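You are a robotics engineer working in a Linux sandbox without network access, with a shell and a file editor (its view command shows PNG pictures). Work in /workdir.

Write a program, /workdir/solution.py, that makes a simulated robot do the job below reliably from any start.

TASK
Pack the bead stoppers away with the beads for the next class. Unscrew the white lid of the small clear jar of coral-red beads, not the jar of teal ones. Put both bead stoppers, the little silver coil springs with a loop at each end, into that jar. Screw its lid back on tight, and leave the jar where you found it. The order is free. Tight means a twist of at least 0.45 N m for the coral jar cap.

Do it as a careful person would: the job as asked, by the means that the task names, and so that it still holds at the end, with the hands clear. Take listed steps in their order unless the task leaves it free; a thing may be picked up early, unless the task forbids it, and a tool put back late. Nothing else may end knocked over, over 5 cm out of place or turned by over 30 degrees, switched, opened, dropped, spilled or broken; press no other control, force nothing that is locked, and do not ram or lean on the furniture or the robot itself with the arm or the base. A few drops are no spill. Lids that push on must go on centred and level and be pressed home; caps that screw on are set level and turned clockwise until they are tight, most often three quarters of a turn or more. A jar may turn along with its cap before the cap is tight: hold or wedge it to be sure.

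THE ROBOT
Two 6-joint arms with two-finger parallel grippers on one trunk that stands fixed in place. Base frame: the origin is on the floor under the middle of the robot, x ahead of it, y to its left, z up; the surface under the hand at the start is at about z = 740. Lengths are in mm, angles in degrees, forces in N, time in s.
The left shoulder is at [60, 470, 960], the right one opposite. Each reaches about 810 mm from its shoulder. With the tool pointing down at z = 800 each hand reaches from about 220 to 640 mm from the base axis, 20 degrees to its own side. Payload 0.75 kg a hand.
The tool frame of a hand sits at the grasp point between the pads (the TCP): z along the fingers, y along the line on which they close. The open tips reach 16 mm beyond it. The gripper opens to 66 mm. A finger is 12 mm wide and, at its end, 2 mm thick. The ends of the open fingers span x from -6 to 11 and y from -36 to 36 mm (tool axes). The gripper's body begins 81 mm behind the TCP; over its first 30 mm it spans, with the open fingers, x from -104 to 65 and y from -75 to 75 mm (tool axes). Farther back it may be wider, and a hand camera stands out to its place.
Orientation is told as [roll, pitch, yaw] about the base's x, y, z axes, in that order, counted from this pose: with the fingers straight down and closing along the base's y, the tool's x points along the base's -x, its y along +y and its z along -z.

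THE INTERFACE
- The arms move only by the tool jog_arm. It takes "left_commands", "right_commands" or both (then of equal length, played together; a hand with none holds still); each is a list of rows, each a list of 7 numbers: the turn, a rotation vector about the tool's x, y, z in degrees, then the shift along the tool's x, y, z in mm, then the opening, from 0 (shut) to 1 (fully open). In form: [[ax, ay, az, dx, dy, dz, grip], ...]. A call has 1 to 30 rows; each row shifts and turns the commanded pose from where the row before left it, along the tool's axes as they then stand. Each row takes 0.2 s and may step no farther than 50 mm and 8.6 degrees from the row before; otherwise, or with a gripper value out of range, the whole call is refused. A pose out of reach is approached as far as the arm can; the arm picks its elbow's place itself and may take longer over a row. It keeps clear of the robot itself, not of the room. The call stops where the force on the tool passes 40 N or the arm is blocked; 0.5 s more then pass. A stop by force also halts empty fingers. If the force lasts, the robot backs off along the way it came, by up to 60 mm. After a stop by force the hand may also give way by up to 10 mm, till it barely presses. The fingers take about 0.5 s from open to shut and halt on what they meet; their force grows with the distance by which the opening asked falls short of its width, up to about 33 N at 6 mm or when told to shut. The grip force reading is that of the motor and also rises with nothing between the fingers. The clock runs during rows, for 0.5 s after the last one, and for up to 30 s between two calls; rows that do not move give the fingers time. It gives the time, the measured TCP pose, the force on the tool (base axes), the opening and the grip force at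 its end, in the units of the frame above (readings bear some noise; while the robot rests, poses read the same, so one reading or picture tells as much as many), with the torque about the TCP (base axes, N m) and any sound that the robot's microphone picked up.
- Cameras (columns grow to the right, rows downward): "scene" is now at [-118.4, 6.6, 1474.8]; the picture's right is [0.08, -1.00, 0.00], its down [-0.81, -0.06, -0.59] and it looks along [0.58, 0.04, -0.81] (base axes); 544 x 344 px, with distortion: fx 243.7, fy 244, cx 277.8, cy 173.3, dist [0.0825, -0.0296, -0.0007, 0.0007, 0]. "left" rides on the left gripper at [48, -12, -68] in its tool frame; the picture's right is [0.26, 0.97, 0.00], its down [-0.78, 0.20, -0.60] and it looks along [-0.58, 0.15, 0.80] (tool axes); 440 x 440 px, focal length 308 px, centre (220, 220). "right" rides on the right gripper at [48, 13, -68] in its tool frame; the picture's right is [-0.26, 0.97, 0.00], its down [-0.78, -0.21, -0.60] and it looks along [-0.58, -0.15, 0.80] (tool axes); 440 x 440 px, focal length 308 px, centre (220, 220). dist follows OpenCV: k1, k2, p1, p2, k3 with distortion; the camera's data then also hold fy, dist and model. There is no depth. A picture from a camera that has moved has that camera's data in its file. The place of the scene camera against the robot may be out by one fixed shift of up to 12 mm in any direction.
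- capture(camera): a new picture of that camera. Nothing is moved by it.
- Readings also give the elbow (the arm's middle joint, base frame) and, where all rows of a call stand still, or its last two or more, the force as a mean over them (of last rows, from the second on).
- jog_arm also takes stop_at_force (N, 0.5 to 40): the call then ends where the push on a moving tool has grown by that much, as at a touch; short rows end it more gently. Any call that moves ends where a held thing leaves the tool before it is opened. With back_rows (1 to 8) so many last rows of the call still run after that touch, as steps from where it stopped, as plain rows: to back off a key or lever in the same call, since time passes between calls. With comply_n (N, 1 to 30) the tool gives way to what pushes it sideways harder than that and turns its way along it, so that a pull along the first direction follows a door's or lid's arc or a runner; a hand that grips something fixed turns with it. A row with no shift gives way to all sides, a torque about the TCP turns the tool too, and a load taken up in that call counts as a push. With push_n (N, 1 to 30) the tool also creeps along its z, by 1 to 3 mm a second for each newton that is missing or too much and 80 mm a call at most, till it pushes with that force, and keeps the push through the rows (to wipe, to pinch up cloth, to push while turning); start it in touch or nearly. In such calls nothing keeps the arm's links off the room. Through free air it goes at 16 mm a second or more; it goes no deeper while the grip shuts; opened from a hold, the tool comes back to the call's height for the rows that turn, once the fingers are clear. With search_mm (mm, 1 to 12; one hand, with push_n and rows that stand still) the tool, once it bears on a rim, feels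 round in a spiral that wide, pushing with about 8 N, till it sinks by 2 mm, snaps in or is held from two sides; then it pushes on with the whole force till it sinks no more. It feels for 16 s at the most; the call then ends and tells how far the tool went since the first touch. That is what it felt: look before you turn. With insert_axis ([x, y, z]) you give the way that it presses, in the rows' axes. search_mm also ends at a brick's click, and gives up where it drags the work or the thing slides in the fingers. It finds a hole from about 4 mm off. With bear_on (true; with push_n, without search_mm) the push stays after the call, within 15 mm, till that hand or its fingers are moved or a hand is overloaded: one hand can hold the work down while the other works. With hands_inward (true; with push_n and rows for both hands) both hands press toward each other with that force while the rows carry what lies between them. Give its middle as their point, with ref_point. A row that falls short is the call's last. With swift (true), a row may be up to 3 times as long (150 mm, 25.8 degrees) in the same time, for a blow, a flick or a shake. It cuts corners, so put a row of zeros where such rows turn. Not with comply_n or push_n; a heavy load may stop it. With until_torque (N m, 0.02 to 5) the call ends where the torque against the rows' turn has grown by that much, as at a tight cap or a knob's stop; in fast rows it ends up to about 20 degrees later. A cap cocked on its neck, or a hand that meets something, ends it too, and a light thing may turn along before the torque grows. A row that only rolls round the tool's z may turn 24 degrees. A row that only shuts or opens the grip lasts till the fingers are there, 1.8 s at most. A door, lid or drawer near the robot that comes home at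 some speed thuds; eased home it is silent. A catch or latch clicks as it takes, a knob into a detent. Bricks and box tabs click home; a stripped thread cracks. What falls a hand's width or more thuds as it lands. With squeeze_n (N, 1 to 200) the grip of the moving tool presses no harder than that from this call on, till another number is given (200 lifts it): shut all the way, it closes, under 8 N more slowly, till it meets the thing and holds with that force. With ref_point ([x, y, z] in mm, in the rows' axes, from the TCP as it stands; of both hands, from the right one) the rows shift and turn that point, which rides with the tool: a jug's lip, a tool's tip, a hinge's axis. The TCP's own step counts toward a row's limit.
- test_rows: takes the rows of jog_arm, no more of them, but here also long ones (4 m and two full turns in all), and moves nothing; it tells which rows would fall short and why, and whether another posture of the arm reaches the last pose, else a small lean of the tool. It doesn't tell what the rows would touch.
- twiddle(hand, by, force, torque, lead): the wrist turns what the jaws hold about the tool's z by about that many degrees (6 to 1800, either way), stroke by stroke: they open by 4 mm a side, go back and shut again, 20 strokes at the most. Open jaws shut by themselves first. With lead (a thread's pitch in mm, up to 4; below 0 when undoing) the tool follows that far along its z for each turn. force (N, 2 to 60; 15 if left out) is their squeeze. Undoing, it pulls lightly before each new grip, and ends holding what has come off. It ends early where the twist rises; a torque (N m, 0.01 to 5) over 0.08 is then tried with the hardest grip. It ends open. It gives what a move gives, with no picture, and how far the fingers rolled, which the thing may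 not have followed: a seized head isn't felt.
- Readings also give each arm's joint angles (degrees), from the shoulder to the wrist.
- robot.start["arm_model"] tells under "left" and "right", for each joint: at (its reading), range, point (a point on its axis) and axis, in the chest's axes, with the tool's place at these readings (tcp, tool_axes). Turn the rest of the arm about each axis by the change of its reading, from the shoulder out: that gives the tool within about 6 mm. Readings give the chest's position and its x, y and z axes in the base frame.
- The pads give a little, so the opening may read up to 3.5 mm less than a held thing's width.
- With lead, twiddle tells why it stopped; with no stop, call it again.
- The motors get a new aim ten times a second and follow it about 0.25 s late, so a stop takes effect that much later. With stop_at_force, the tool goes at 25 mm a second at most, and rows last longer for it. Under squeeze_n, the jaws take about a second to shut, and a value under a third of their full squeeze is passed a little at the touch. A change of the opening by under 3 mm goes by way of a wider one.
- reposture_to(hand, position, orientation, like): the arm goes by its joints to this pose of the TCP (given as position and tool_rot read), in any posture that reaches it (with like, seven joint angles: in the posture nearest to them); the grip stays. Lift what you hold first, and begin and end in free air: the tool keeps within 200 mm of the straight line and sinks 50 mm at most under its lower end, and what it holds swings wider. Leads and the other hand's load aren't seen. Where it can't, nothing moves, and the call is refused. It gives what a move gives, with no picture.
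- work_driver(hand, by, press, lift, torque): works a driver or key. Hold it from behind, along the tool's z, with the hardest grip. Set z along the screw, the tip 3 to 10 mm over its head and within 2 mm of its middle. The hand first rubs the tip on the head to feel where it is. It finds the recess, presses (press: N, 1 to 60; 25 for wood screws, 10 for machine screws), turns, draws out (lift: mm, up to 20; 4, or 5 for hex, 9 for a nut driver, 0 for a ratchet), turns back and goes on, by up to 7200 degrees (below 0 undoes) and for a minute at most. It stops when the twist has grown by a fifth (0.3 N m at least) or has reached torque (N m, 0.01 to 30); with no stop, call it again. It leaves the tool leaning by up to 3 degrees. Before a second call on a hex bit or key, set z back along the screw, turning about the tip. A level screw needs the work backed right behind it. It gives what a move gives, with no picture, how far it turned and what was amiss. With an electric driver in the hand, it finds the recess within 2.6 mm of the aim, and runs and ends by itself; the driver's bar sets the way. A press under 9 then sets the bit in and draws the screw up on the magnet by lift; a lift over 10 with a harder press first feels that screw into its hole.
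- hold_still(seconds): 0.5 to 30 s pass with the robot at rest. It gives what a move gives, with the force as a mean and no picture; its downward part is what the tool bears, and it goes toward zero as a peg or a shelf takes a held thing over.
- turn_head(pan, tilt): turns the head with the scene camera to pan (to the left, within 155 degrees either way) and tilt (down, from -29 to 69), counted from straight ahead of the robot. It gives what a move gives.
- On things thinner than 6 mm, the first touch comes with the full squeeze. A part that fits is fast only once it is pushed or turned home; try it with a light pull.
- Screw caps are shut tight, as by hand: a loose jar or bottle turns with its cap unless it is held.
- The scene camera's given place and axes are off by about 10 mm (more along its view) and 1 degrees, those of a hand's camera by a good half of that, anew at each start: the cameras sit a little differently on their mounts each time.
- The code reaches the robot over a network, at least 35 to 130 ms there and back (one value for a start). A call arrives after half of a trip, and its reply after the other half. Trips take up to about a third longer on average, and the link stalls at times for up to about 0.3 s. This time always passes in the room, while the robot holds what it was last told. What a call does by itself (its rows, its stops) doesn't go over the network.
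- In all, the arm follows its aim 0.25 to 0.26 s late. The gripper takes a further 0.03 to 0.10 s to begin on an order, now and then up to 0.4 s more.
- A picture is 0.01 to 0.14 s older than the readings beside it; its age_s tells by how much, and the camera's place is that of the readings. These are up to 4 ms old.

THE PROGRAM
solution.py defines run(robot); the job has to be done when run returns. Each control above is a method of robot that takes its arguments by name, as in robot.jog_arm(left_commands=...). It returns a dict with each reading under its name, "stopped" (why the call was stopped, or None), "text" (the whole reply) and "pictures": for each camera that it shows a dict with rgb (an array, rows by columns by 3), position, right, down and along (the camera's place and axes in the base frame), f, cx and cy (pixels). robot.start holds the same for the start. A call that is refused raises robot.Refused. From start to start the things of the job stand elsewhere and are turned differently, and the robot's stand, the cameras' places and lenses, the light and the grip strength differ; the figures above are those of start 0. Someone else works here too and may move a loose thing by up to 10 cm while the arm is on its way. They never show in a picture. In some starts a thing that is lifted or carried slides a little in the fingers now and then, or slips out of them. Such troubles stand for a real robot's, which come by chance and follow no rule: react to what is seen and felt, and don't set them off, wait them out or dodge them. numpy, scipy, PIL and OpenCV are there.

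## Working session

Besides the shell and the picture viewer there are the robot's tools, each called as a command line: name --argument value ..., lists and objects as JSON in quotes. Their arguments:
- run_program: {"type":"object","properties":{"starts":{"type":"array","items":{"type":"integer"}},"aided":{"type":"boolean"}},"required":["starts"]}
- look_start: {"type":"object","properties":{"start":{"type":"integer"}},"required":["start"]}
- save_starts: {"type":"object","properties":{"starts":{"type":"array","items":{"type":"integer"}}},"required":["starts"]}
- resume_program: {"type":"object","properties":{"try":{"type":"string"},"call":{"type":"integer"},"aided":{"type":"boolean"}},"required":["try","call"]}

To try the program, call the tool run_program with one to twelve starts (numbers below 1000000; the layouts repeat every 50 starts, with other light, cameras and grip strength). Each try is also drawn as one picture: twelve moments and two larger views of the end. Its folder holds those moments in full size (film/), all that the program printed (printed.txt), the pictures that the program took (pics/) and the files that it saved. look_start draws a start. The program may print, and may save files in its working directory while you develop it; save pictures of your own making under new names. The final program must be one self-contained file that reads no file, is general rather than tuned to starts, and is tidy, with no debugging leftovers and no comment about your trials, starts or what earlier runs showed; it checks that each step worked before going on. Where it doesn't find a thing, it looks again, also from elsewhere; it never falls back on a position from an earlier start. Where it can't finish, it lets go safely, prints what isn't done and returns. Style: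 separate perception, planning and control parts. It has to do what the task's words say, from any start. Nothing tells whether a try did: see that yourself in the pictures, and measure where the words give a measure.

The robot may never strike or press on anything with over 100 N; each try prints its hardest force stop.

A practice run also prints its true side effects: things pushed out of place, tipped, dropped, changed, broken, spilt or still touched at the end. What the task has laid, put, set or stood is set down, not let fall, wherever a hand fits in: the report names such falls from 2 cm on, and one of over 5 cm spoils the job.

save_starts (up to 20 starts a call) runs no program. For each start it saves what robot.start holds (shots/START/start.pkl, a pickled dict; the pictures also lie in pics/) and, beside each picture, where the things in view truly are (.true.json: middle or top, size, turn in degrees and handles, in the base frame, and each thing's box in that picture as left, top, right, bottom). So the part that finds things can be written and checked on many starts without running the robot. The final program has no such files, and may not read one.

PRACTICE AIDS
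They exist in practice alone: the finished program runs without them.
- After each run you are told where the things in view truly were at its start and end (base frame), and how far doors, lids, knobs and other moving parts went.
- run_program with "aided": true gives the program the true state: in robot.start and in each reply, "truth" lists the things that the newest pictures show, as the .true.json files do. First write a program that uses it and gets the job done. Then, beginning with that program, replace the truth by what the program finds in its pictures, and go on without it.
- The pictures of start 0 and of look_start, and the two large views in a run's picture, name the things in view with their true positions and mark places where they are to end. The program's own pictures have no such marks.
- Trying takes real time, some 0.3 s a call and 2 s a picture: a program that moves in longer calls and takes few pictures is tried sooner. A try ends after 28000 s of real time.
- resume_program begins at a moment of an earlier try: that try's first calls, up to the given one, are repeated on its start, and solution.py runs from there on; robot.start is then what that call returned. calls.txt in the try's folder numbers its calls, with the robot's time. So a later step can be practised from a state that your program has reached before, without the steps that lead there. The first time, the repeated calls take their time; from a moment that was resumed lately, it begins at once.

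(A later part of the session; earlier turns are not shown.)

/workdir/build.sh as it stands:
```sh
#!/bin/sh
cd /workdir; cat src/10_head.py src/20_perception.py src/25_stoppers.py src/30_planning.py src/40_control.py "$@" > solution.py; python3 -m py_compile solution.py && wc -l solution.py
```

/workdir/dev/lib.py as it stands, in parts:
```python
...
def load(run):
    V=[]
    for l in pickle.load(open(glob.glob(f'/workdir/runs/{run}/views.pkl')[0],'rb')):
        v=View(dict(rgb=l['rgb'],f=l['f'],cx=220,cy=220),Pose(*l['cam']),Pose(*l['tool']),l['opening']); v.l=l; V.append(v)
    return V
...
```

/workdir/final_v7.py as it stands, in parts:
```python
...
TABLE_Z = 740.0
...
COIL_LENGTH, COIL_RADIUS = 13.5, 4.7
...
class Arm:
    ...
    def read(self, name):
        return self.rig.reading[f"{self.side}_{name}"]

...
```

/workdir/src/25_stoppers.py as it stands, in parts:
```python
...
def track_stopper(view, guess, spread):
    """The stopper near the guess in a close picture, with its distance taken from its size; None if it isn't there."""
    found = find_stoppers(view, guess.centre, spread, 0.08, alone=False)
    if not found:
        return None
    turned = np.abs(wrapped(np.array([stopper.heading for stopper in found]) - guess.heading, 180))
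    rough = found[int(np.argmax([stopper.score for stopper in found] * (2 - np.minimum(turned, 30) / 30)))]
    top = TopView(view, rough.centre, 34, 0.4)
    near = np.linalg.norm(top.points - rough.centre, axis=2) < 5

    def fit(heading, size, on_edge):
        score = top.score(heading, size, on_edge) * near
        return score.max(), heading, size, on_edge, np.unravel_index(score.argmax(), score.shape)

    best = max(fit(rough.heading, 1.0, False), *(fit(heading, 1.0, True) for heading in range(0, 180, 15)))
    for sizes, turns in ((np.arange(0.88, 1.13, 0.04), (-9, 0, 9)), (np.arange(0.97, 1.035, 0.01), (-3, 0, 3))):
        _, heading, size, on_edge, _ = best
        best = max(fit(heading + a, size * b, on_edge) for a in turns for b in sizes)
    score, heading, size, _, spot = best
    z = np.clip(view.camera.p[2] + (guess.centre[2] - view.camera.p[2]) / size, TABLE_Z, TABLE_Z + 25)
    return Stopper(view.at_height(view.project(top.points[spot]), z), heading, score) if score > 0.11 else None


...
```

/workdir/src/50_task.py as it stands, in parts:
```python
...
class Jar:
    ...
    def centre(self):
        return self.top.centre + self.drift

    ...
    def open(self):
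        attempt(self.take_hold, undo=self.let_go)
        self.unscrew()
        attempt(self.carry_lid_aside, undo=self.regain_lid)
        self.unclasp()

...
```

run_program --starts '[133,134,135,136,137,138,139,150,151,152]' --aided true

```text
start 133: the program ran to its end; ended at 371 s after 227 calls; force stops 0; side effects: none; picture: runs/045_start133/film.png
truly, at the start (base frame, mm): coral bead jar middle [450.0, -200.0, 836.0], turned -90.0 degrees; spring bead stopper middle [356.0, 129.0, 745.0], turned -10.0 degrees; spring bead stopper middle [524.0, 48.0, 745.0], turned 39.0 degrees; coral jar cap middle [450.0, -200.0, 869.0], turned -90.0 degrees; acrylic block middle [450.0, -200.0, 770.0], turned -90.0 degrees; oval resin pendant middle [630.0, -220.0, 742.0], turned -90.0 degrees; round resin pendant middle [630.0, -160.0, 742.0], turned -90.0 degrees; silver signet ring middle [600.0, -40.0, 744.0], turned -90.0 degrees; silver band ring middle [600.0, 0.0, 742.0], turned -90.0 degrees
truly, at the end (base frame, mm): coral bead jar middle [452.0, -200.0, 836.0], turned -86.0 degrees; spring bead stopper middle [453.0, -206.0, 839.0], turned -55.0 degrees; spring bead stopper middle [463.0, -190.0, 836.0], turned -35.0 degrees; coral jar cap middle [452.0, -200.0, 869.0], turned -23.0 degrees; acrylic block middle [450.0, -200.0, 770.0], turned -90.0 degrees; silver signet ring middle [600.0, -40.0, 744.0], turned -90.0 degrees; oval resin pendant middle [630.0, -220.0, 742.0], turned -90.0 degrees; round resin pendant middle [630.0, -160.0, 742.0], turned -90.0 degrees; silver band ring middle [600.0, 0.0, 742.0], turned -90.0 degrees; tool drawer middle [504.0, 42.0, 637.0], slid to 0.0 (shut 0.0, open 340.0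); silver bangle middle [670.0, -20.0, 743.0], turned -90.0 degrees; repair dish middle [640.0, 110.0, 752.0], turned -90.0 degrees; hand mirror middle [685.0, -365.0, 746.0], turned 0.0 degrees; cleaner start key middle [764.0, 44.0, 783.0], slid to -0.0 (shut 0.0, open 2.0); packing drawer middle [504.0, -487.0, 637.0], slid to 0.0 (shut 0.0, open 340.0); bead dish middle [615.0, 260.0, 757.0], turned -90.0 degrees
truly, parts that move: packing drawer slides from 0 (shut) to 340 (open) mm: 0 at the start, 0 to 0 on the way, 0 at the end; tool drawer slides from 0 (shut) to 340 (open) mm: 0 at the start, 0 to 0 on the way, 0 at the end; cleaner start key slides from 0 (shut) to 2 (open) mm: -0 at the start, -0 to -0 on the way, -0 at the end; lamp timer key slides from 0 (shut) to 2 (open) mm: -0 at the start, -0 to -0 on the way, -0 at the end; lamp tray slides from 0 (shut) to 100 (open) mm: 0 at the start, 0 to 0 on the way, 0 at the end; turntable key slides from 0 (shut) to 2 (open) mm: -0 at the start, -0 to -0 on the way, -0 at the end; bead scale tare button slides from 0 (shut) to 2 (open) mm: -0 at the start, -0 to -0 on the way, -0 at the end; cleaner lid turns from 0 (shut) to 100 (open) degrees: -0 at the start, -0 to -0 on the way, -0 at the end
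Both stoppers are in the jar and its lid is tight.

start 134: the program ran to its end; ended at 270 s after 165 calls; force stops 0; side effects: none; picture: runs/045_start134/film.png
truly, at the start (base frame, mm): coral bead jar middle [350.0, -150.0, 836.0], turned -90.0 degrees; spring bead stopper middle [353.0, 66.0, 745.0], turned 167.0 degrees; spring bead stopper middle [434.0, 151.0, 745.0], turned 15.0 degrees; coral jar cap middle [350.0, -150.0, 869.0], turned -90.0 degrees; acrylic block middle [350.0, -150.0, 770.0], turned -90.0 degrees; silver band ring middle [500.0, 50.0, 742.0], turned -90.0 degrees; silver signet ring middle [500.0, 10.0, 744.0], turned -90.0 degrees; repair dish middle [540.0, 160.0, 752.0], turned -90.0 degrees; oval resin pendant middle [530.0, -170.0, 742.0], turned -90.0 degrees; round resin pendant middle [530.0, -110.0, 742.0], turned -90.0 degrees
truly, at the end (base frame, mm): coral bead jar middle [352.0, -149.0, 836.0], turned -90.0 degrees; spring bead stopper middle [361.0, -144.0, 837.0], turned 112.0 degrees; spring bead stopper middle [349.0, -154.0, 835.0], turned -61.0 degrees; coral jar cap middle [352.0, -149.0, 869.0], turned -29.0 degrees; acrylic block middle [350.0, -150.0, 770.0], turned -90.0 degrees; oval resin pendant middle [530.0, -170.0, 742.0], turned -90.0 degrees; round resin pendant middle [530.0, -110.0, 742.0], turned -90.0 degrees; silver bangle middle [570.0, 30.0, 743.0], turned -90.0 degrees; repair dish middle [540.0, 160.0, 752.0], turned -90.0 degrees; hand mirror middle [585.0, -315.0, 746.0], turned 0.0 degrees; bead dish middle [515.0, 310.0, 757.0], turned -90.0 degrees
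truly, parts that move: bead scale tare button slides from 0 (shut) to 2 (open) mm: -0 at the start, -0 to -0 on the way, -0 at the end; cleaner start key slides from 0 (shut) to 2 (open) mm: -0 at the start, -0 to -0 on the way, -0 at the end; lamp timer key slides from 0 (shut) to 2 (open) mm: -0 at the start, -0 to -0 on the way, -0 at the end; lamp tray slides from 0 (shut) to 100 (open) mm: 0 at the start, 0 to 0 on the way, 0 at the end; turntable key slides from 0 (shut) to 2 (open) mm: -0 at the start, -0 to -0 on the way, -0 at the end; 10 dollar key slides from 0 (shut) to 2 (open) mm: -0 at the start, -0 to -0 on the way, -0 at the end
Both stoppers are in the jar and its lid is tight.

start 135: the program ran to its end; ended at 327 s after 205 calls; force stops 0; side effects: none; picture: runs/045_start135/film.png
truly, at the start (base frame, mm): coral bead jar middle [400.0, -200.0, 836.0], turned -90.0 degrees; spring bead stopper middle [364.0, 71.0, 745.0], turned 128.0 degrees; spring bead stopper middle [457.0, -26.0, 745.0], turned 41.0 degrees; coral jar cap middle [400.0, -200.0, 869.0], turned -90.0 degrees; acrylic block middle [400.0, -200.0, 770.0], turned -90.0 degrees; silver band ring middle [550.0, 0.0, 742.0], turned -90.0 degrees; silver signet ring middle [550.0, -40.0, 744.0], turned -90.0 degrees; repair dish middle [590.0, 110.0, 752.0], turned -90.0 degrees
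truly, at the end (base frame, mm): coral bead jar middle [398.0, -202.0, 836.0], turned -89.0 degrees; spring bead stopper middle [403.0, -205.0, 840.0], turned 129.0 degrees; spring bead stopper middle [389.0, -201.0, 834.0], turned 83.0 degrees; coral jar cap middle [398.0, -202.0, 869.0], turned -31.0 degrees; acrylic block middle [400.0, -200.0, 770.0], turned -90.0 degrees; silver signet ring middle [550.0, -40.0, 744.0], turned -90.0 degrees; silver band ring middle [550.0, 0.0, 742.0], turned -90.0 degrees; oval resin pendant middle [580.0, -220.0, 742.0], turned -90.0 degrees; round resin pendant middle [580.0, -160.0, 742.0], turned -90.0 degrees; tool drawer middle [454.0, 42.0, 637.0], slid to 0.0 (shut 0.0, open 340.0); silver bangle middle [620.0, -20.0, 743.0], turned -90.0 degrees; repair dish middle [590.0, 110.0, 752.0], turned -90.0 degrees; hand mirror middle [635.0, -365.0, 746.0], turned 0.0 degrees; cleaner start key middle [714.0, 44.0, 783.0], slid to -0.0 (shut 0.0, open 2.0); packing drawer middle [454.0, -487.0, 637.0], slid to 0.0 (shut 0.0, open 340.0); bead dish middle [565.0, 260.0, 757.0], turned -90.0 degrees
truly, parts that move: tool drawer slides from 0 (shut) to 340 (open) mm: 0 at the start, 0 to 0 on the way, 0 at the end; packing drawer slides from 0 (shut) to 340 (open) mm: 0 at the start, 0 to 0 on the way, 0 at the end; lamp timer key slides from 0 (shut) to 2 (open) mm: -0 at the start, -0 to -0 on the way, -0 at the end; lamp tray slides from 0 (shut) to 100 (open) mm: 0 at the start, 0 to 0 on the way, 0 at the end; cleaner start key slides from 0 (shut) to 2 (open) mm: -0 at the start, -0 to -0 on the way, -0 at the end; bead scale tare button slides from 0 (shut) to 2 (open) mm: -0 at the start, -0 to -0 on the way, -0 at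 the end; turntable key slides from 0 (shut) to 2 (open) mm: -0 at the start, -0 to -0 on the way, -0 at the end; turntable plate turns from 0 (shut) to 360 (open) degrees: -0 at the start, -0 to -0 on the way, -0 at the end
Both stoppers are in the jar and its lid is tight.

start 136: the program ran to its end; ended at 377 s after 237 calls; force stops 0; side effects: none; picture: runs/045_start136/film.png
truly, at the start (base frame, mm): coral bead jar middle [450.0, -200.0, 836.0], turned -90.0 degrees; spring bead stopper middle [430.0, 132.0, 745.0], turned 74.0 degrees; spring bead stopper middle [525.0, 48.0, 745.0], turned 164.0 degrees; coral jar cap middle [450.0, -200.0, 869.0], turned -90.0 degrees; acrylic block middle [450.0, -200.0, 770.0], turned -90.0 degrees
truly, at the end (base frame, mm): coral bead jar middle [451.0, -201.0, 836.0], turned -86.0 degrees; spring bead stopper middle [441.0, -202.0, 834.0], turned 95.0 degrees; spring bead stopper middle [454.0, -203.0, 836.0], turned 110.0 degrees; coral jar cap middle [451.0, -201.0, 869.0], turned -30.0 degrees; acrylic block middle [450.0, -200.0, 770.0], turned -90.0 degrees; silver signet ring middle [600.0, -40.0, 744.0], turned -90.0 degrees; oval resin pendant middle [630.0, -220.0, 742.0], turned -90.0 degrees; round resin pendant middle [630.0, -160.0, 742.0], turned -90.0 degrees; silver band ring middle [600.0, 0.0, 742.0], turned -90.0 degrees; tool drawer middle [504.0, 42.0, 637.0], slid to 0.0 (shut 0.0, open 340.0); silver bangle middle [670.0, -20.0, 743.0], turned -90.0 degrees; repair dish middle [640.0, 110.0, 752.0], turned -90.0 degrees; hand mirror middle [685.0, -365.0, 746.0], turned 0.0 degrees; cleaner start key middle [764.0, 44.0, 783.0], slid to -0.0 (shut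 0.0, open 2.0); lamp timer key middle [860.0, -210.0, 826.0], slid to -0.0 (shut 0.0, open 2.0); packing drawer middle [504.0, -487.0, 637.0], slid to 0.0 (shut 0.0, open 340.0)
truly, parts that move: tool drawer slides from 0 (shut) to 340 (open) mm: 0 at the start, 0 to 0 on the way, 0 at the end; packing drawer slides from 0 (shut) to 340 (open) mm: 0 at the start, 0 to 0 on the way, 0 at the end; lamp timer key slides from 0 (shut) to 2 (open) mm: -0 at the start, -0 to -0 on the way, -0 at the end; cleaner start key slides from 0 (shut) to 2 (open) mm: -0 at the start, -0 to -0 on the way, -0 at the end; lamp tray slides from 0 (shut) to 100 (open) mm: 0 at the start, 0 to 0 on the way, 0 at the end; bead scale tare button slides from 0 (shut) to 2 (open) mm: -0 at the start, -0 to -0 on the way, -0 at the end; 10 dollar key slides from 0 (shut) to 2 (open) mm: -0 at the start, -0 to -0 on the way, -0 at the end; 25 dollar key slides from 0 (shut) to 2 (open) mm: -0 at the start, -0 to -0 on the way, -0 at the end
Both stoppers are in the jar and its lid is tight.

start 137: the program ran to its end; ended at 326 s after 187 calls; force stops 0; side effects: none; picture: runs/045_start137/film.png
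truly, at the start (base frame, mm): coral bead jar middle [450.0, -150.0, 836.0], turned -90.0 degrees; spring bead stopper middle [451.0, 30.0, 745.0], turned -173.0 degrees; spring bead stopper middle [537.0, 106.0, 745.0], turned 83.0 degrees; coral jar cap middle [450.0, -150.0, 869.0], turned -90.0 degrees; acrylic block middle [450.0, -150.0, 770.0], turned -90.0 degrees
truly, at the end (base frame, mm): coral bead jar middle [447.0, -150.0, 836.0], turned -82.0 degrees; spring bead stopper middle [442.0, -151.0, 830.0], turned -58.0 degrees; spring bead stopper middle [459.0, -148.0, 837.0], turned 98.0 degrees; coral jar cap middle [447.0, -150.0, 869.0], turned -31.0 degrees; acrylic block middle [450.0, -150.0, 770.0], turned -90.0 degrees; oval resin pendant middle [630.0, -170.0, 742.0], turned -90.0 degrees; round resin pendant middle [630.0, -110.0, 742.0], turned -90.0 degrees; tool drawer middle [504.0, 92.0, 637.0], slid to 0.0 (shut 0.0, open 340.0); silver bangle middle [670.0, 30.0, 743.0], turned -90.0 degrees; repair dish middle [640.0, 160.0, 752.0], turned -90.0 degrees; hand mirror middle [685.0, -315.0, 746.0], turned 0.0 degrees; packing drawer middle [504.0, -437.0, 637.0], slid to 0.0 (shut 0.0, open 340.0)
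truly, parts that move: packing drawer slides from 0 (shut) to 340 (open) mm: 0 at the start, 0 to 0 on the way, 0 at the end; tool drawer slides from 0 (shut) to 340 (open) mm: 0 at the start, 0 to 0 on the way, 0 at the end; cleaner start key slides from 0 (shut) to 2 (open) mm: -0 at the start, -0 to -0 on the way, -0 at the end; bead scale tare button slides from 0 (shut) to 2 (open) mm: -0 at the start, -0 to -0 on the way, -0 at the end; lamp timer key slides from 0 (shut) to 2 (open) mm: -0 at the start, -0 to -0 on the way, -0 at the end; lamp tray slides from 0 (shut) to 100 (open) mm: 0 at the start, 0 to 0 on the way, 0 at the end; turntable plate turns from 0 (shut) to 360 (open) degrees: -0 at the start, -0 to -0 on the way, -0 at the end; turntable key slides from 0 (shut) to 2 (open) mm: -0 at the start, -0 to -0 on the way, -0 at the end
Both stoppers are in the jar and its lid is tight.

start 138: the program ran to its end; ended at 360 s after 230 calls; force stops 0; side effects: none; picture: runs/045_start138/film.png
truly, at the start (base frame, mm): coral bead jar middle [450.0, -200.0, 836.0], turned -90.0 degrees; spring bead stopper middle [431.0, 85.0, 745.0], turned 102.0 degrees; spring bead stopper middle [484.0, 43.0, 745.0], turned -132.0 degrees; coral jar cap middle [450.0, -200.0, 869.0], turned -90.0 degrees; acrylic block middle [450.0, -200.0, 770.0], turned -90.0 degrees; oval resin pendant middle [630.0, -220.0, 742.0], turned -90.0 degrees; round resin pendant middle [630.0, -160.0, 742.0], turned -90.0 degrees; hand mirror middle [685.0, -365.0, 746.0], turned 0.0 degrees; silver signet ring middle [600.0, -40.0, 744.0], turned -90.0 degrees; silver band ring middle [600.0, 0.0, 742.0], turned -90.0 degrees
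truly, at the end (base frame, mm): coral bead jar middle [451.0, -202.0, 836.0], turned -85.0 degrees; spring bead stopper middle [454.0, -207.0, 840.0], turned 142.0 degrees; spring bead stopper middle [439.0, -212.0, 834.0], turned -60.0 degrees; coral jar cap middle [451.0, -202.0, 869.0], turned -24.0 degrees; acrylic block middle [450.0, -200.0, 770.0], turned -90.0 degrees; oval resin pendant middle [630.0, -220.0, 742.0], turned -90.0 degrees; silver signet ring middle [600.0, -40.0, 744.0], turned -90.0 degrees; round resin pendant middle [630.0, -160.0, 742.0], turned -90.0 degrees; silver band ring middle [600.0, 0.0, 742.0], turned -90.0 degrees; tool drawer middle [504.0, 42.0, 637.0], slid to 0.0 (shut 0.0, open 340.0); silver bangle middle [670.0, -20.0, 743.0], turned -90.0 degrees; repair dish middle [640.0, 110.0, 752.0], turned -90.0 degrees; hand mirror middle [685.0, -365.0, 746.0], turned 0.0 degrees; cleaner start key middle [764.0, 44.0, 783.0], slid to -0.0 (shut 0.0, open 2.0); lamp timer key middle [860.0, -210.0, 826.0], slid to -0.0 (shut 0.0, open 2.0); packing drawer middle [504.0, -487.0, 637.0], slid to 0.0 (shut 0.0, open 340.0)
truly, parts that move: packing drawer slides from 0 (shut) to 340 (open) mm: 0 at the start, 0 to 0 on the way, 0 at the end; tool drawer slides from 0 (shut) to 340 (open) mm: 0 at the start, 0 to 0 on the way, 0 at the end; lamp timer key slides from 0 (shut) to 2 (open) mm: -0 at the start, -0 to -0 on the way, -0 at the end; cleaner start key slides from 0 (shut) to 2 (open) mm: -0 at the start, -0 to -0 on the way, -0 at the end; lamp tray slides from 0 (shut) to 100 (open) mm: 0 at the start, 0 to 0 on the way, 0 at the end; bead scale tare button slides from 0 (shut) to 2 (open) mm: -0 at the start, -0 to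 -0 on the way, -0 at the end; turntable key slides from 0 (shut) to 2 (open) mm: -0 at the start, -0 to -0 on the way, -0 at the end; turntable plate turns from 0 (shut) to 360 (open) degrees: -0 at the start, -0 to -0 on the way, -0 at the end
Both stoppers are in the jar and its lid is tight.

start 139: the program ran to its end; ended at 274 s after 175 calls; force stops 0; side effects: none; picture: runs/045_start139/film.png
truly, at the start (base frame, mm): coral bead jar middle [350.0, -200.0, 836.0], turned -90.0 degrees; spring bead stopper middle [357.0, 103.0, 745.0], turned 91.0 degrees; spring bead stopper middle [410.0, 42.0, 745.0], turned 97.0 degrees; coral jar cap middle [350.0, -200.0, 869.0], turned -90.0 degrees; acrylic block middle [350.0, -200.0, 770.0], turned -90.0 degrees; oval resin pendant middle [530.0, -220.0, 742.0], turned -90.0 degrees; round resin pendant middle [530.0, -160.0, 742.0], turned -90.0 degrees; hand mirror middle [585.0, -365.0, 746.0], turned 0.0 degrees; silver band ring middle [500.0, 0.0, 742.0], turned -90.0 degrees; silver signet ring middle [500.0, -40.0, 744.0], turned -90.0 degrees; repair dish middle [540.0, 110.0, 752.0], turned -90.0 degrees; lamp timer key middle [760.0, -210.0, 826.0], slid to -0.0 (shut 0.0, open 2.0); silver bangle middle [570.0, -20.0, 743.0], turned -90.0 degrees; bead scale middle [585.0, -560.0, 749.0], turned -90.0 degrees; bead scale tare button middle [499.0, -615.0, 759.0], slid to -0.0 (shut 0.0, open 2.0); bead dish middle [515.0, 260.0, 757.0], turned -90.0 degrees
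truly, at the end (base frame, mm): coral bead jar middle [350.0, -200.0, 836.0], turned -91.0 degrees; spring bead stopper middle [353.0, -204.0, 837.0], turned 104.0 degrees; spring bead stopper middle [339.0, -200.0, 835.0], turned 88.0 degrees; coral jar cap middle [350.0, -200.0, 869.0], turned -31.0 degrees; acrylic block middle [350.0, -200.0, 770.0], turned -90.0 degrees; oval resin pendant middle [530.0, -220.0, 742.0], turned -90.0 degrees; round resin pendant middle [530.0, -160.0, 742.0], turned -90.0 degrees; silver bangle middle [570.0, -20.0, 743.0], turned -90.0 degrees; repair dish middle [540.0, 110.0, 752.0], turned -90.0 degrees; hand mirror middle [585.0, -365.0, 746.0], turned 0.0 degrees; bead dish middle [515.0, 260.0, 757.0], turned -90.0 degrees
truly, parts that move: lamp timer key slides from 0 (shut) to 2 (open) mm: -0 at the start, -0 to -0 on the way, -0 at the end; bead scale tare button slides from 0 (shut) to 2 (open) mm: -0 at the start, -0 to -0 on the way, -0 at the end; turntable key slides from 0 (shut) to 2 (open) mm: -0 at the start, -0 to -0 on the way, -0 at the end; cleaner start key slides from 0 (shut) to 2 (open) mm: -0 at the start, -0 to -0 on the way, -0 at the end; lamp tray slides from 0 (shut) to 100 (open) mm: 0 at the start, 0 to 0 on the way, 0 at the end; turntable plate turns from 0 (shut) to 360 (open) degrees: -0 at the start, -0 to -0 on the way, -0 at the end; cleaner lid turns from 0 (shut) to 100 (open) degrees: -0 at the start, -0 to -0 on the way, -0 at the end
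Both stoppers are in the jar and its lid is tight.

start 150: the program ran to its end; ended at 298 s after 186 calls; force stops 0; side effects: none; picture: runs/045_start150/film.png
truly, at the start (base frame, mm): coral bead jar middle [350.0, -150.0, 836.0], turned -90.0 degrees; spring bead stopper middle [418.0, 144.0, 745.0], turned 5.0 degrees; spring bead stopper middle [439.0, 37.0, 745.0], turned -92.0 degrees; coral jar cap middle [350.0, -150.0, 869.0], turned -90.0 degrees; acrylic block middle [350.0, -150.0, 770.0], turned -90.0 degrees; oval resin pendant middle [530.0, -170.0, 742.0], turned -90.0 degrees; round resin pendant middle [530.0, -110.0, 742.0], turned -90.0 degrees; silver band ring middle [500.0, 50.0, 742.0], turned -90.0 degrees; silver signet ring middle [500.0, 10.0, 744.0], turned -90.0 degrees; hand mirror middle [585.0, -315.0, 746.0], turned 0.0 degrees; repair dish middle [540.0, 160.0, 752.0], turned -90.0 degrees; silver bangle middle [570.0, 30.0, 743.0], turned -90.0 degrees
truly, at the end (base frame, mm): coral bead jar middle [349.0, -150.0, 836.0], turned -91.0 degrees; spring bead stopper middle [348.0, -155.0, 834.0], turned -67.0 degrees; spring bead stopper middle [353.0, -141.0, 835.0], turned -31.0 degrees; coral jar cap middle [349.0, -150.0, 869.0], turned -18.0 degrees; acrylic block middle [350.0, -150.0, 770.0], turned -90.0 degrees; oval resin pendant middle [530.0, -170.0, 742.0], turned -90.0 degrees; round resin pendant middle [530.0, -110.0, 742.0], turned -90.0 degrees; silver bangle middle [570.0, 30.0, 743.0], turned -90.0 degrees; repair dish middle [540.0, 160.0, 752.0], turned -90.0 degrees; hand mirror middle [585.0, -315.0, 746.0], turned 0.0 degrees; cleaner start key middle [664.0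, 94.0, 783.0], slid to -0.0 (shut 0.0, open 2.0); bead dish middle [515.0, 310.0, 757.0], turned -90.0 degrees
truly, parts that move: bead scale tare button slides from 0 (shut) to 2 (open) mm: -0 at the start, -0 to -0 on the way, -0 at the end; 10 dollar key slides from 0 (shut) to 2 (open) mm: -0 at the start, -0 to -0 on the way, -0 at the end; turntable key slides from 0 (shut) to 2 (open) mm: -0 at the start, -0 to -0 on the way, -0 at the end; cleaner start key slides from 0 (shut) to 2 (open) mm: -0 at the start, -0 to -0 on the way, -0 at the end; lamp timer key slides from 0 (shut) to 2 (open) mm: -0 at the start, -0 to -0 on the way, -0 at the end; lamp tray slides from 0 (shut) to 100 (open) mm: 0 at the start, 0 to 0 on the way, 0 at the end; 25 dollar key slides from 0 (shut) to 2 (open) mm: -0 at the start, -0 to -0 on the way, -0 at the end; cleaner lid turns from 0 (shut) to 100 (open) degrees: -0 at the start, -0 to -0 on the way, -0 at the end
Both stoppers are in the jar and its lid is tight.

start 151: the program ran to its end; ended at 297 s after 181 calls; force stops 0; side effects: none; picture: runs/045_start151/film.png
truly, at the start (base frame, mm): coral bead jar middle [350.0, -200.0, 836.0], turned -90.0 degrees; spring bead stopper middle [369.0, 124.0, 745.0], turned 14.0 degrees; spring bead stopper middle [443.0, 79.0, 745.0], turned 34.0 degrees; coral jar cap middle [350.0, -200.0, 869.0], turned -90.0 degrees; acrylic block middle [350.0, -200.0, 770.0], turned -90.0 degrees; oval resin pendant middle [530.0, -220.0, 742.0], turned -90.0 degrees; round resin pendant middle [530.0, -160.0, 742.0], turned -90.0 degrees; silver band ring middle [500.0, 0.0, 742.0], turned -90.0 degrees; silver signet ring middle [500.0, -40.0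, 744.0], turned -90.0 degrees; repair dish middle [540.0, 110.0, 752.0], turned -90.0 degrees; silver bangle middle [570.0, -20.0, 743.0], turned -90.0 degrees; bead dish middle [515.0, 260.0, 757.0], turned -90.0 degrees; hand mirror middle [585.0, -365.0, 746.0], turned 0.0 degrees
truly, at the end (base frame, mm): coral bead jar middle [349.0, -201.0, 836.0], turned -91.0 degrees; spring bead stopper middle [352.0, -193.0, 837.0], turned -54.0 degrees; spring bead stopper middle [347.0, -205.0, 835.0], turned -59.0 degrees; coral jar cap middle [349.0, -201.0, 869.0], turned -18.0 degrees; acrylic block middle [350.0, -200.0, 770.0], turned -90.0 degrees; oval resin pendant middle [530.0, -220.0, 742.0], turned -90.0 degrees; round resin pendant middle [530.0, -160.0, 742.0], turned -90.0 degrees; silver bangle middle [570.0, -20.0, 743.0], turned -90.0 degrees; repair dish middle [540.0, 110.0, 752.0], turned -90.0 degrees; hand mirror middle [585.0, -365.0, 746.0], turned 0.0 degrees; bead dish middle [515.0, 260.0, 757.0], turned -90.0 degrees
truly, parts that move: bead scale tare button slides from 0 (shut) to 2 (open) mm: -0 at the start, -0 to -0 on the way, -0 at the end; turntable key slides from 0 (shut) to 2 (open) mm: -0 at the start, -0 to -0 on the way, -0 at the end; lamp timer key slides from 0 (shut) to 2 (open) mm: -0 at the start, -0 to -0 on the way, -0 at the end; lamp tray slides from 0 (shut) to 100 (open) mm: 0 at the start, 0 to 0 on the way, 0 at the end; cleaner start key slides from 0 (shut) to 2 (open) mm: -0 at the start, -0 to -0 on the way, -0 at the end
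Both stoppers are in the jar and its lid is tight.

start 152: the program ran to its end; ended at 283 s after 167 calls; force stops 0; side effects: none; picture: runs/045_start152/film.png
truly, at the start (base frame, mm): coral bead jar middle [400.0, -100.0, 836.0], turned -90.0 degrees; spring bead stopper middle [402.0, 183.0, 745.0], turned -84.0 degrees; spring bead stopper middle [462.0, 120.0, 745.0], turned 61.0 degrees; coral jar cap middle [400.0, -100.0, 869.0], turned -90.0 degrees; acrylic block middle [400.0, -100.0, 770.0], turned -90.0 degrees; silver band ring middle [550.0, 100.0, 742.0], turned -90.0 degrees; silver signet ring middle [550.0, 60.0, 744.0], turned -90.0 degrees; repair dish middle [590.0, 210.0, 752.0], turned -90.0 degrees; bead dish middle [565.0, 360.0, 757.0], turned -90.0 degrees; silver bangle middle [620.0, 80.0, 743.0], turned -90.0 degrees; tool drawer middle [454.0, 142.0, 637.0], slid to 0.0 (shut 0.0, open 340.0)
truly, at the end (base frame, mm): coral bead jar middle [399.0, -98.0, 836.0], turned -88.0 degrees; spring bead stopper middle [386.0, -100.0, 834.0], turned -86.0 degrees; spring bead stopper middle [401.0, -101.0, 835.0], turned 112.0 degrees; coral jar cap middle [399.0, -98.0, 869.0], turned -30.0 degrees; acrylic block middle [400.0, -100.0, 770.0], turned -90.0 degrees; oval resin pendant middle [580.0, -120.0, 742.0], turned -90.0 degrees; round resin pendant middle [580.0, -60.0, 742.0], turned -90.0 degrees; tool drawer middle [454.0, 142.0, 637.0], slid to 0.0 (shut 0.0, open 340.0); silver bangle middle [620.0, 80.0, 743.0], turned -90.0 degrees; repair dish middle [590.0, 210.0, 752.0], turned -90.0 degrees; hand mirror middle [635.0, -265.0, 746.0], turned 0.0 degrees; packing drawer middle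 [454.0, -387.0, 637.0], slid to 0.0 (shut 0.0, open 340.0); bead dish middle [565.0, 360.0, 757.0], turned -90.0 degrees
truly, parts that move: tool drawer slides from 0 (shut) to 340 (open) mm: 0 at the start, 0 to 0 on the way, 0 at the end; cleaner start key slides from 0 (shut) to 2 (open) mm: -0 at the start, -0 to -0 on the way, -0 at the end; bead scale tare button slides from 0 (shut) to 2 (open) mm: -0 at the start, -0 to -0 on the way, -0 at the end; 10 dollar key slides from 0 (shut) to 2 (open) mm: -0 at the start, -0 to -0 on the way, -0 at the end; packing drawer slides from 0 (shut) to 340 (open) mm: 0 at the start, 0 to 0 on the way, 0 at the end; lamp timer key slides from 0 (shut) to 2 (open) mm: -0 at the start, -0 to -0 on the way, -0 at the end; lamp tray slides from 0 (shut) to 100 (open) mm: 0 at the start, 0 to 0 on the way, 0 at the end; turntable key slides from 0 (shut) to 2 (open) mm: -0 at the start, -0 to -0 on the way, -0 at the end
Both stoppers are in the jar and its lid is tight.
```

```bash
cd /workdir; ./build.sh src/50_task.py; for d in runs/045_start*; do echo "== ${d##*/} $(grep -E ' twist|tighten' $d/trace.txt | awk '/twist/{printf "%s@%d ", $2, $3; next}{printf "[%s] ", $3}')"; done; dev/ev.sh 045 | grep -vE 'tighten|^metal' | cut -c1-150
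```

```text
1797 solution.py
== 045_start133 0.0@0 0.08@89 0.32@89 0.41@90 0.51@91 [0.33] 0.56@92 0.58@93 0.61@94 0.6@94 0.68@95 0.71@96 0.76@97 0.8@98 0.82@99 0.82@99 0.86@100 0.92@101 [0.79] 
== 045_start134 0.12@89 0.41@89 0.48@89 0.47@90 [0.37] 0.43@91 0.57@92 0.57@93 0.68@94 0.71@95 0.74@95 0.7@96 0.72@97 0.78@98 0.89@99 0.8@100 0.84@101 [0.76] 
== 045_start135 0.01@93 0.2@93 0.47@93 0.59@94 [0.31] 0.6@95 0.66@95 0.71@96 0.8@97 0.76@98 0.84@99 0.83@100 0.88@101 0.88@102 0.88@102 [0.77] 
== 045_start136 0.01@0 -0.01@90 0.16@90 0.41@90 0.53@91 0.59@91 [0.39] 0.59@93 0.77@93 0.64@94 0.85@95 0.73@96 0.84@97 0.79@98 0.82@99 0.86@100 0.79@101 0.82@102 0.84@103 0.9@104 0.78@105 0.95@106 1.02@106 [0.80] 
== 045_start137 0.13@90 0.28@90 0.46@90 0.56@91 0.64@92 [0.39] 0.63@93 0.68@94 0.72@94 0.73@95 0.77@97 0.81@97 0.8@98 0.91@99 0.89@100 0.91@101 0.93@102 0.93@103 [0.76] 
== 045_start138 0.02@0 -0.01@90 0.26@90 0.49@90 0.58@91 [0.36] 0.63@91 0.66@92 0.71@93 0.68@94 0.77@95 0.77@96 0.75@97 0.88@97 0.8@99 0.85@99 [0.76] 
== 045_start139 0.06@91 0.34@91 0.51@91 0.53@92 [0.38] 0.55@93 0.56@94 0.61@95 0.65@95 0.67@96 0.67@97 0.66@98 0.77@99 0.8@100 0.81@101 0.87@102 0.88@102 [0.77] 
== 045_start150 0.1@91 0.38@91 0.47@91 0.53@92 [0.38] 0.54@93 0.6@94 0.65@94 0.69@95 0.77@96 0.76@97 0.78@98 0.71@99 0.64@100 0.78@101 0.78@102 0.84@103 0.79@104 0.88@105 0.94@106 [0.79] 
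== 045_start151 -0.15@89 0.09@89 0.21@90 0.42@90 0.49@91 0.63@91 [0.43] 0.58@93 0.61@93 0.68@94 0.7@95 0.74@96 0.69@97 0.75@98 0.87@98 0.79@100 0.93@100 [0.78] 
== 045_start152 0.1@88 0.22@88 0.47@88 0.58@89 [0.30] 0.59@90 0.57@91 0.63@92 0.66@93 0.68@94 0.71@94 0.8@95 0.79@96 0.81@97 0.79@98 0.87@99 0.89@100 0.9@101 [0.77] 
== 045_start133
57 shift  v6  
   ## left opening 52.7 -> 51.9 at 132.1 pos [430.3, -178.9, 844.9]
364 shift  v43  
== 045_start134
== 045_start135
   l settle<1.4 n4 miss[ 2.2 -3.1  1.5] q[63.3 40.4] FAILED
319 shift  v42  
== 045_start136
62 shift  v6  
   ## left opening 52.9 -> 52.2 at 126.0 pos [432.6, -178.7, 832.3]
   l settle<1.5 n4 miss[-1.3  1.7 -3.9] q[58. 53.] FAILED
370 shift  v44  
== 045_start137
   ## left opening 53.0 -> 51.9 at 84.5 pos [443.6, -145.0, 833.7]
   track None None v19
124 pick  v19  ead jar[448, -149, 836]y-82t0 jar cap[553, -377, 904]y-157t1 stopper[514, 21, 745]y-179t0
== 045_start138
41 shift  v6  
   ## left opening 52.8 -> 52.0 at 100.0 pos [427.9, -181.9, 837.1]
   track None None v27
181 pick  v27  ead jar[437, -187, 836]y-86t0 jar cap[530, -410, 907]y-153t1 stopper[411, 19, 745]y-127t0
352 shift  v46  
== 045_start139
   !! right 260.1 right hand out of reach, approached as far as the arm can F[6.1, 5.5, 2.5] T[-0.2, 0.32, -0.05] q[ 43.5  15.6 105.7  -1.4  57.6 102.
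== 045_start150
   ## right opening 59.0 -> 57.6 at 97.5 pos [476.7, -369.5, 910.2]
== 045_start151
   track None None v24
168 pick  v24  ead jar[349, -201, 836]y-90t0 jar cap[452, -421, 904]y-162t2 stopper[332, 174, 745]y25t0
   ## right opening 58.9 -> 57.3 at 244.3 pos [348.7, -200.9, 905.0]
== 045_start152
```

```bash
cd /workdir; cp solution.py final_v8.py; cp -r src src_v8; cat > solution.py <<'E'
def run(robot):
    s = robot.start
    print(s.get("stopped"), s["left_position"], s["left_tool_rot"], s["left_opening"], s["left_ft_force"], s["left_joint angles"])
E
```

```text
(no output)
```

resume_program --try "037_start43" --call 121

```text
start 43: the program ran to its end; ended at 215 s after 0 calls; force stops 1, the hardest at 40 N; side effects: bead stopper is still touched; jar coral/cap is still touched; picture: runs/046_start43/film.png
truly, at the start (base frame, mm): coral bead jar middle [350.0, -200.0, 836.0], turned -90.0 degrees; spring bead stopper middle [239.0, 15.0, 745.0], turned 23.0 degrees; spring bead stopper middle [396.0, 98.0, 745.0], turned 12.0 degrees; coral jar cap middle [350.0, -200.0, 869.0], turned -90.0 degrees; acrylic block middle [350.0, -200.0, 770.0], turned -90.0 degrees; silver band ring middle [500.0, 0.0, 742.0], turned -90.0 degrees; silver signet ring middle [500.0, -40.0, 744.0], turned -90.0 degrees; repair dish middle [540.0, 110.0, 752.0], turned -90.0 degrees; silver bangle middle [570.0, -20.0, 743.0], turned -90.0 degrees; round resin pendant middle [530.0, -160.0, 742.0], turned -90.0 degrees; bead dish middle [515.0, 260.0, 757.0], turned -90.0 degrees
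truly, at the end (base frame, mm): coral bead jar middle [351.0, -201.0, 836.0], turned -90.0 degrees; spring bead stopper middle [348.0, -205.0, 834.0], turned -69.0 degrees; coral jar cap middle [456.0, -423.0, 908.0], turned -163.0 degrees; acrylic block middle [350.0, -200.0, 770.0], turned -90.0 degrees; hand mirror middle [585.0, -365.0, 746.0], turned 0.0 degrees; bead scale middle [585.0, -560.0, 749.0], turned -90.0 degrees; bead scale tare button middle [499.0, -615.0, 759.0], slid to -0.0 (shut 0.0, open 2.0); oval resin pendant middle [530.0, -220.0, 742.0], turned -90.0 degrees; repair dish middle [540.0, 110.0, 752.0], turned -90.0 degrees; round resin pendant middle [530.0, -160.0, 742.0], turned -90.0 degrees; silver bangle middle [570.0, -20.0, 743.0], turned -90.0 degrees; bead dish middle [515.0, 260.0, 757.0], turned -90.0 degrees; card reader middle [578.0, -740.0, 750.0], turned -90.0 degrees; rubber stamp middle [760.0, -610.0, 779.0], turned -90.0 degrees; turntable plate middle [830.0, -440.0, 774.0], turned to -0.0 degrees (shut 0.0, open 360.0); display turntable middle [816.0, -440.0, 754.0], turned -90.0 degrees
truly, parts that move: lamp tray slides from 0 (shut) to 100 (open) mm: 0 at the start, 0 to 0 on the way, 0 at the end; bead scale tare button slides from 0 (shut) to 2 (open) mm: -0 at the start, -0 to -0 on the way, -0 at the end; turntable plate turns from 0 (shut) to 360 (open) degrees: -0 at the start, -0 to -0 on the way, -0 at the end; cleaner lid turns from 0 (shut) to 100 (open) degrees: -0 at the start, -0 to -0 on the way, -0 at the end
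stopped in row 1 (left hand): the force on the tool passed its limit at 40 N (the readings are from after the stop); the commanded pose is now the measured one [238.2, 12.2, 754.3] [-0.1, -2.0, -156.1] 28.4 [-1.0, 3.3, -0.3] [67.9, 44.1, 0.0, 82.8, 2.5, 53.2, -89.7]
```

```bash
cd /workdir; cp solution.py dev/probe_state.py; cp final_v8.py solution.py
```

```text
(no output)
```

```bash
cd /workdir; cat > dev/t_press.py <<'E'
import pickle, glob, numpy as np, sys
out=[]
for d in sorted(sum((glob.glob(f'/workdir/runs/{r}_start*') for r in sys.argv[1:]),[])):
    try: C=pickle.load(open(d+'/calls.pkl','rb'))
    except Exception: continue
    for i,c in enumerate(C):
        if c['args'].get('push_n')==2.0 and 'left_commands' in c['args']:
            a,b,e=C[i-2]['reply'],C[i-1]['reply'],c['reply']
            out.append((b['left_ft_force'][2],e['left_ft_force'][2],a['left_ft_force'][2],b['left_position'][2],e['left_position'][2],*b['left_position'][:2],d[-12:],b['stopped'] or e['stopped']))
out.sort(key=lambda o:-o[0])
F=np.array([o[:5] for o in out]); print(len(F)); print(np.percentile(F,[5,25,50,75,95,100],axis=0).round(1))
for o in out[:8]: print(o)
E
python3 dev/t_press.py 025 031 032 033 035 045; grep -h 'track st' runs/0{31,32,33,45}_start*/trace.txt | sed -E 's/.*st\[ *[-0-9.]+ +[-0-9.]+ +([0-9.]+) *\].*\[ *[-0-9.]+ +[-0-9.]+ +([0-9.]+) *\].*/\1 \2/' | awk '$2<30{print $1}' | sort -n | awk '{a[NR]=$1} END{print NR, a[1],a[2],a[3],a[int(NR*.1)],a[int(NR/2)],a[int(NR*.9)],a[NR]}'
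```

```text
110
[[ 4.100e+00  5.300e+00 -3.200e+00  7.566e+02  7.548e+02]
 [ 4.800e+00  8.200e+00 -1.500e+00  7.582e+02  7.562e+02]
 [ 5.300e+00  9.700e+00 -6.000e-01  7.608e+02  7.576e+02]
 [ 6.000e+00  1.090e+01  0.000e+00  7.628e+02  7.590e+02]
 [ 9.300e+00  1.200e+01  1.000e+00  7.682e+02  7.632e+02]
 [ 2.590e+01  1.360e+01  2.800e+00  7.719e+02  7.661e+02]]
(25.9, 3.2, 0.8, 756.1, 756.1, 272.3, 228.0, '033_start115', None)
(15.4, 7.5, 0.4, 761.4, 761.4, 522.5, 46.9, '/025_start64', None)
(11.9, 5.2, 0.0, 758.1, 758.1, 524.2, 52.3, '045_start136', None)
(11.1, 8.8, -0.8, 764.1, 764.2, 521.6, 42.2, '045_start133', None)
(10.3, 7.2, 1.8, 757.6, 757.6, 466.7, 33.3, '033_start110', None)
(10.0, 8.4, 1.0, 763.9, 763.9, 521.0, 42.1, '/025_start33', None)
(8.4, 8.2, -0.2, 758.0, 758.0, 535.0, 104.5, '/032_start87', None)
(8.3, 8.6, -0.9, 756.6, 756.5, 399.3, -29.2, '/025_start64', None)
82 740. 741.7 743.3 745.5 749.2 752.6 755.6
```

```bash
cd /workdir; python3 - <<'E'
p='src/25_stoppers.py'; s=open(p).read()
old="""    z = np.clip(view.camera.p[2] + (guess.centre[2] - view.camera.p[2]) / size, TABLE_Z, TABLE_Z + 25)
"""
new="""    z = np.clip(view.camera.p[2] + (guess.centre[2] - view.camera.p[2]) / size, TABLE_Z + COIL_RADIUS, TABLE_Z + 25)
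"""
assert old in s
open(p,'w').write(s.replace(old,new))
E
./build.sh src/50_task.py; awk 'length>120' solution.py | wc -l; diff final_v7.py solution.py; cp solution.py final_v9.py; cp -r src src_v9
```

```text
1797 solution.py
0
645c645
<     z = np.clip(view.camera.p[2] + (guess.centre[2] - view.camera.p[2]) / size, TABLE_Z, TABLE_Z + 25)
---
>     z = np.clip(view.camera.p[2] + (guess.centre[2] - view.camera.p[2]) / size, TABLE_Z + COIL_RADIUS, TABLE_Z + 25)
1096c1096,1097
< TIGHT_TORQUE, TORQUE_MARGIN = 0.45, 0.15
---
> TIGHT_TORQUE, TORQUE_MARGIN = 0.45, 0.15        # the margin is for the wrist's friction, which grows with the load
> SNUG_TORQUE, AIMED_TORQUE = 0.3, 0.76
1513c1514
<             if right.joints[5] > ROLL_RANGE - 25:
---
>             if right.joints[5] > ROLL_RANGE - 35:
1516c1517
<             room, free = ROLL_RANGE - 15 - start, THREAD_TURN - 50 - turned
---
>             room, free = ROLL_RANGE - 25 - start, THREAD_TURN - 50 - turned
1522,1523c1523
<             torque = self.tighten(drag) if stopped else 0.0
<             if torque > 0.25:
---
>             if stopped and self.tighten(SNUG_TORQUE, drag) > SNUG_TORQUE:
1526c1526
<                 if torque > TIGHT_TORQUE:
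---
>                 if self.tighten(AIMED_TORQUE, drag) > TIGHT_TORQUE + TORQUE_MARGIN:
1533,1534c1533,1535
<     def tighten(self, drag):
<         """Wind the wrist up in small steps; gives the greatest torque beyond its own drag."""
---
>     def tighten(self, aim, drag):
>         """Wind the wrist up degree by degree until the torque reaches aim or grows no more; gives the greatest torque
>         beyond the wrist's own drag. The lid moves in jerks, so only the mean over three steps counts."""
1536,1541c1537,1542
<         start, peak = right.joints[5], 0.0
<         for _ in range(25):
<             right.roll(0.7)
<             peak = max(peak, right.twist - drag)
<             if peak > TIGHT_TORQUE + TORQUE_MARGIN or right.joints[5] > start + 9:
<                 break
---
>         twists, peak, steps_since_peak = [0.0, 0.0], 0.0, 0
>         while peak <= aim and steps_since_peak < 8 and len(twists) < 40 and right.joints[5] < ROLL_RANGE + 5:
>             right.roll(1.0)
>             twists.append(right.twist - drag)
>             torque = np.mean(twists[-3:])
>             peak, steps_since_peak = (torque, 0) if torque > peak else (peak, steps_since_peak + 1)
```

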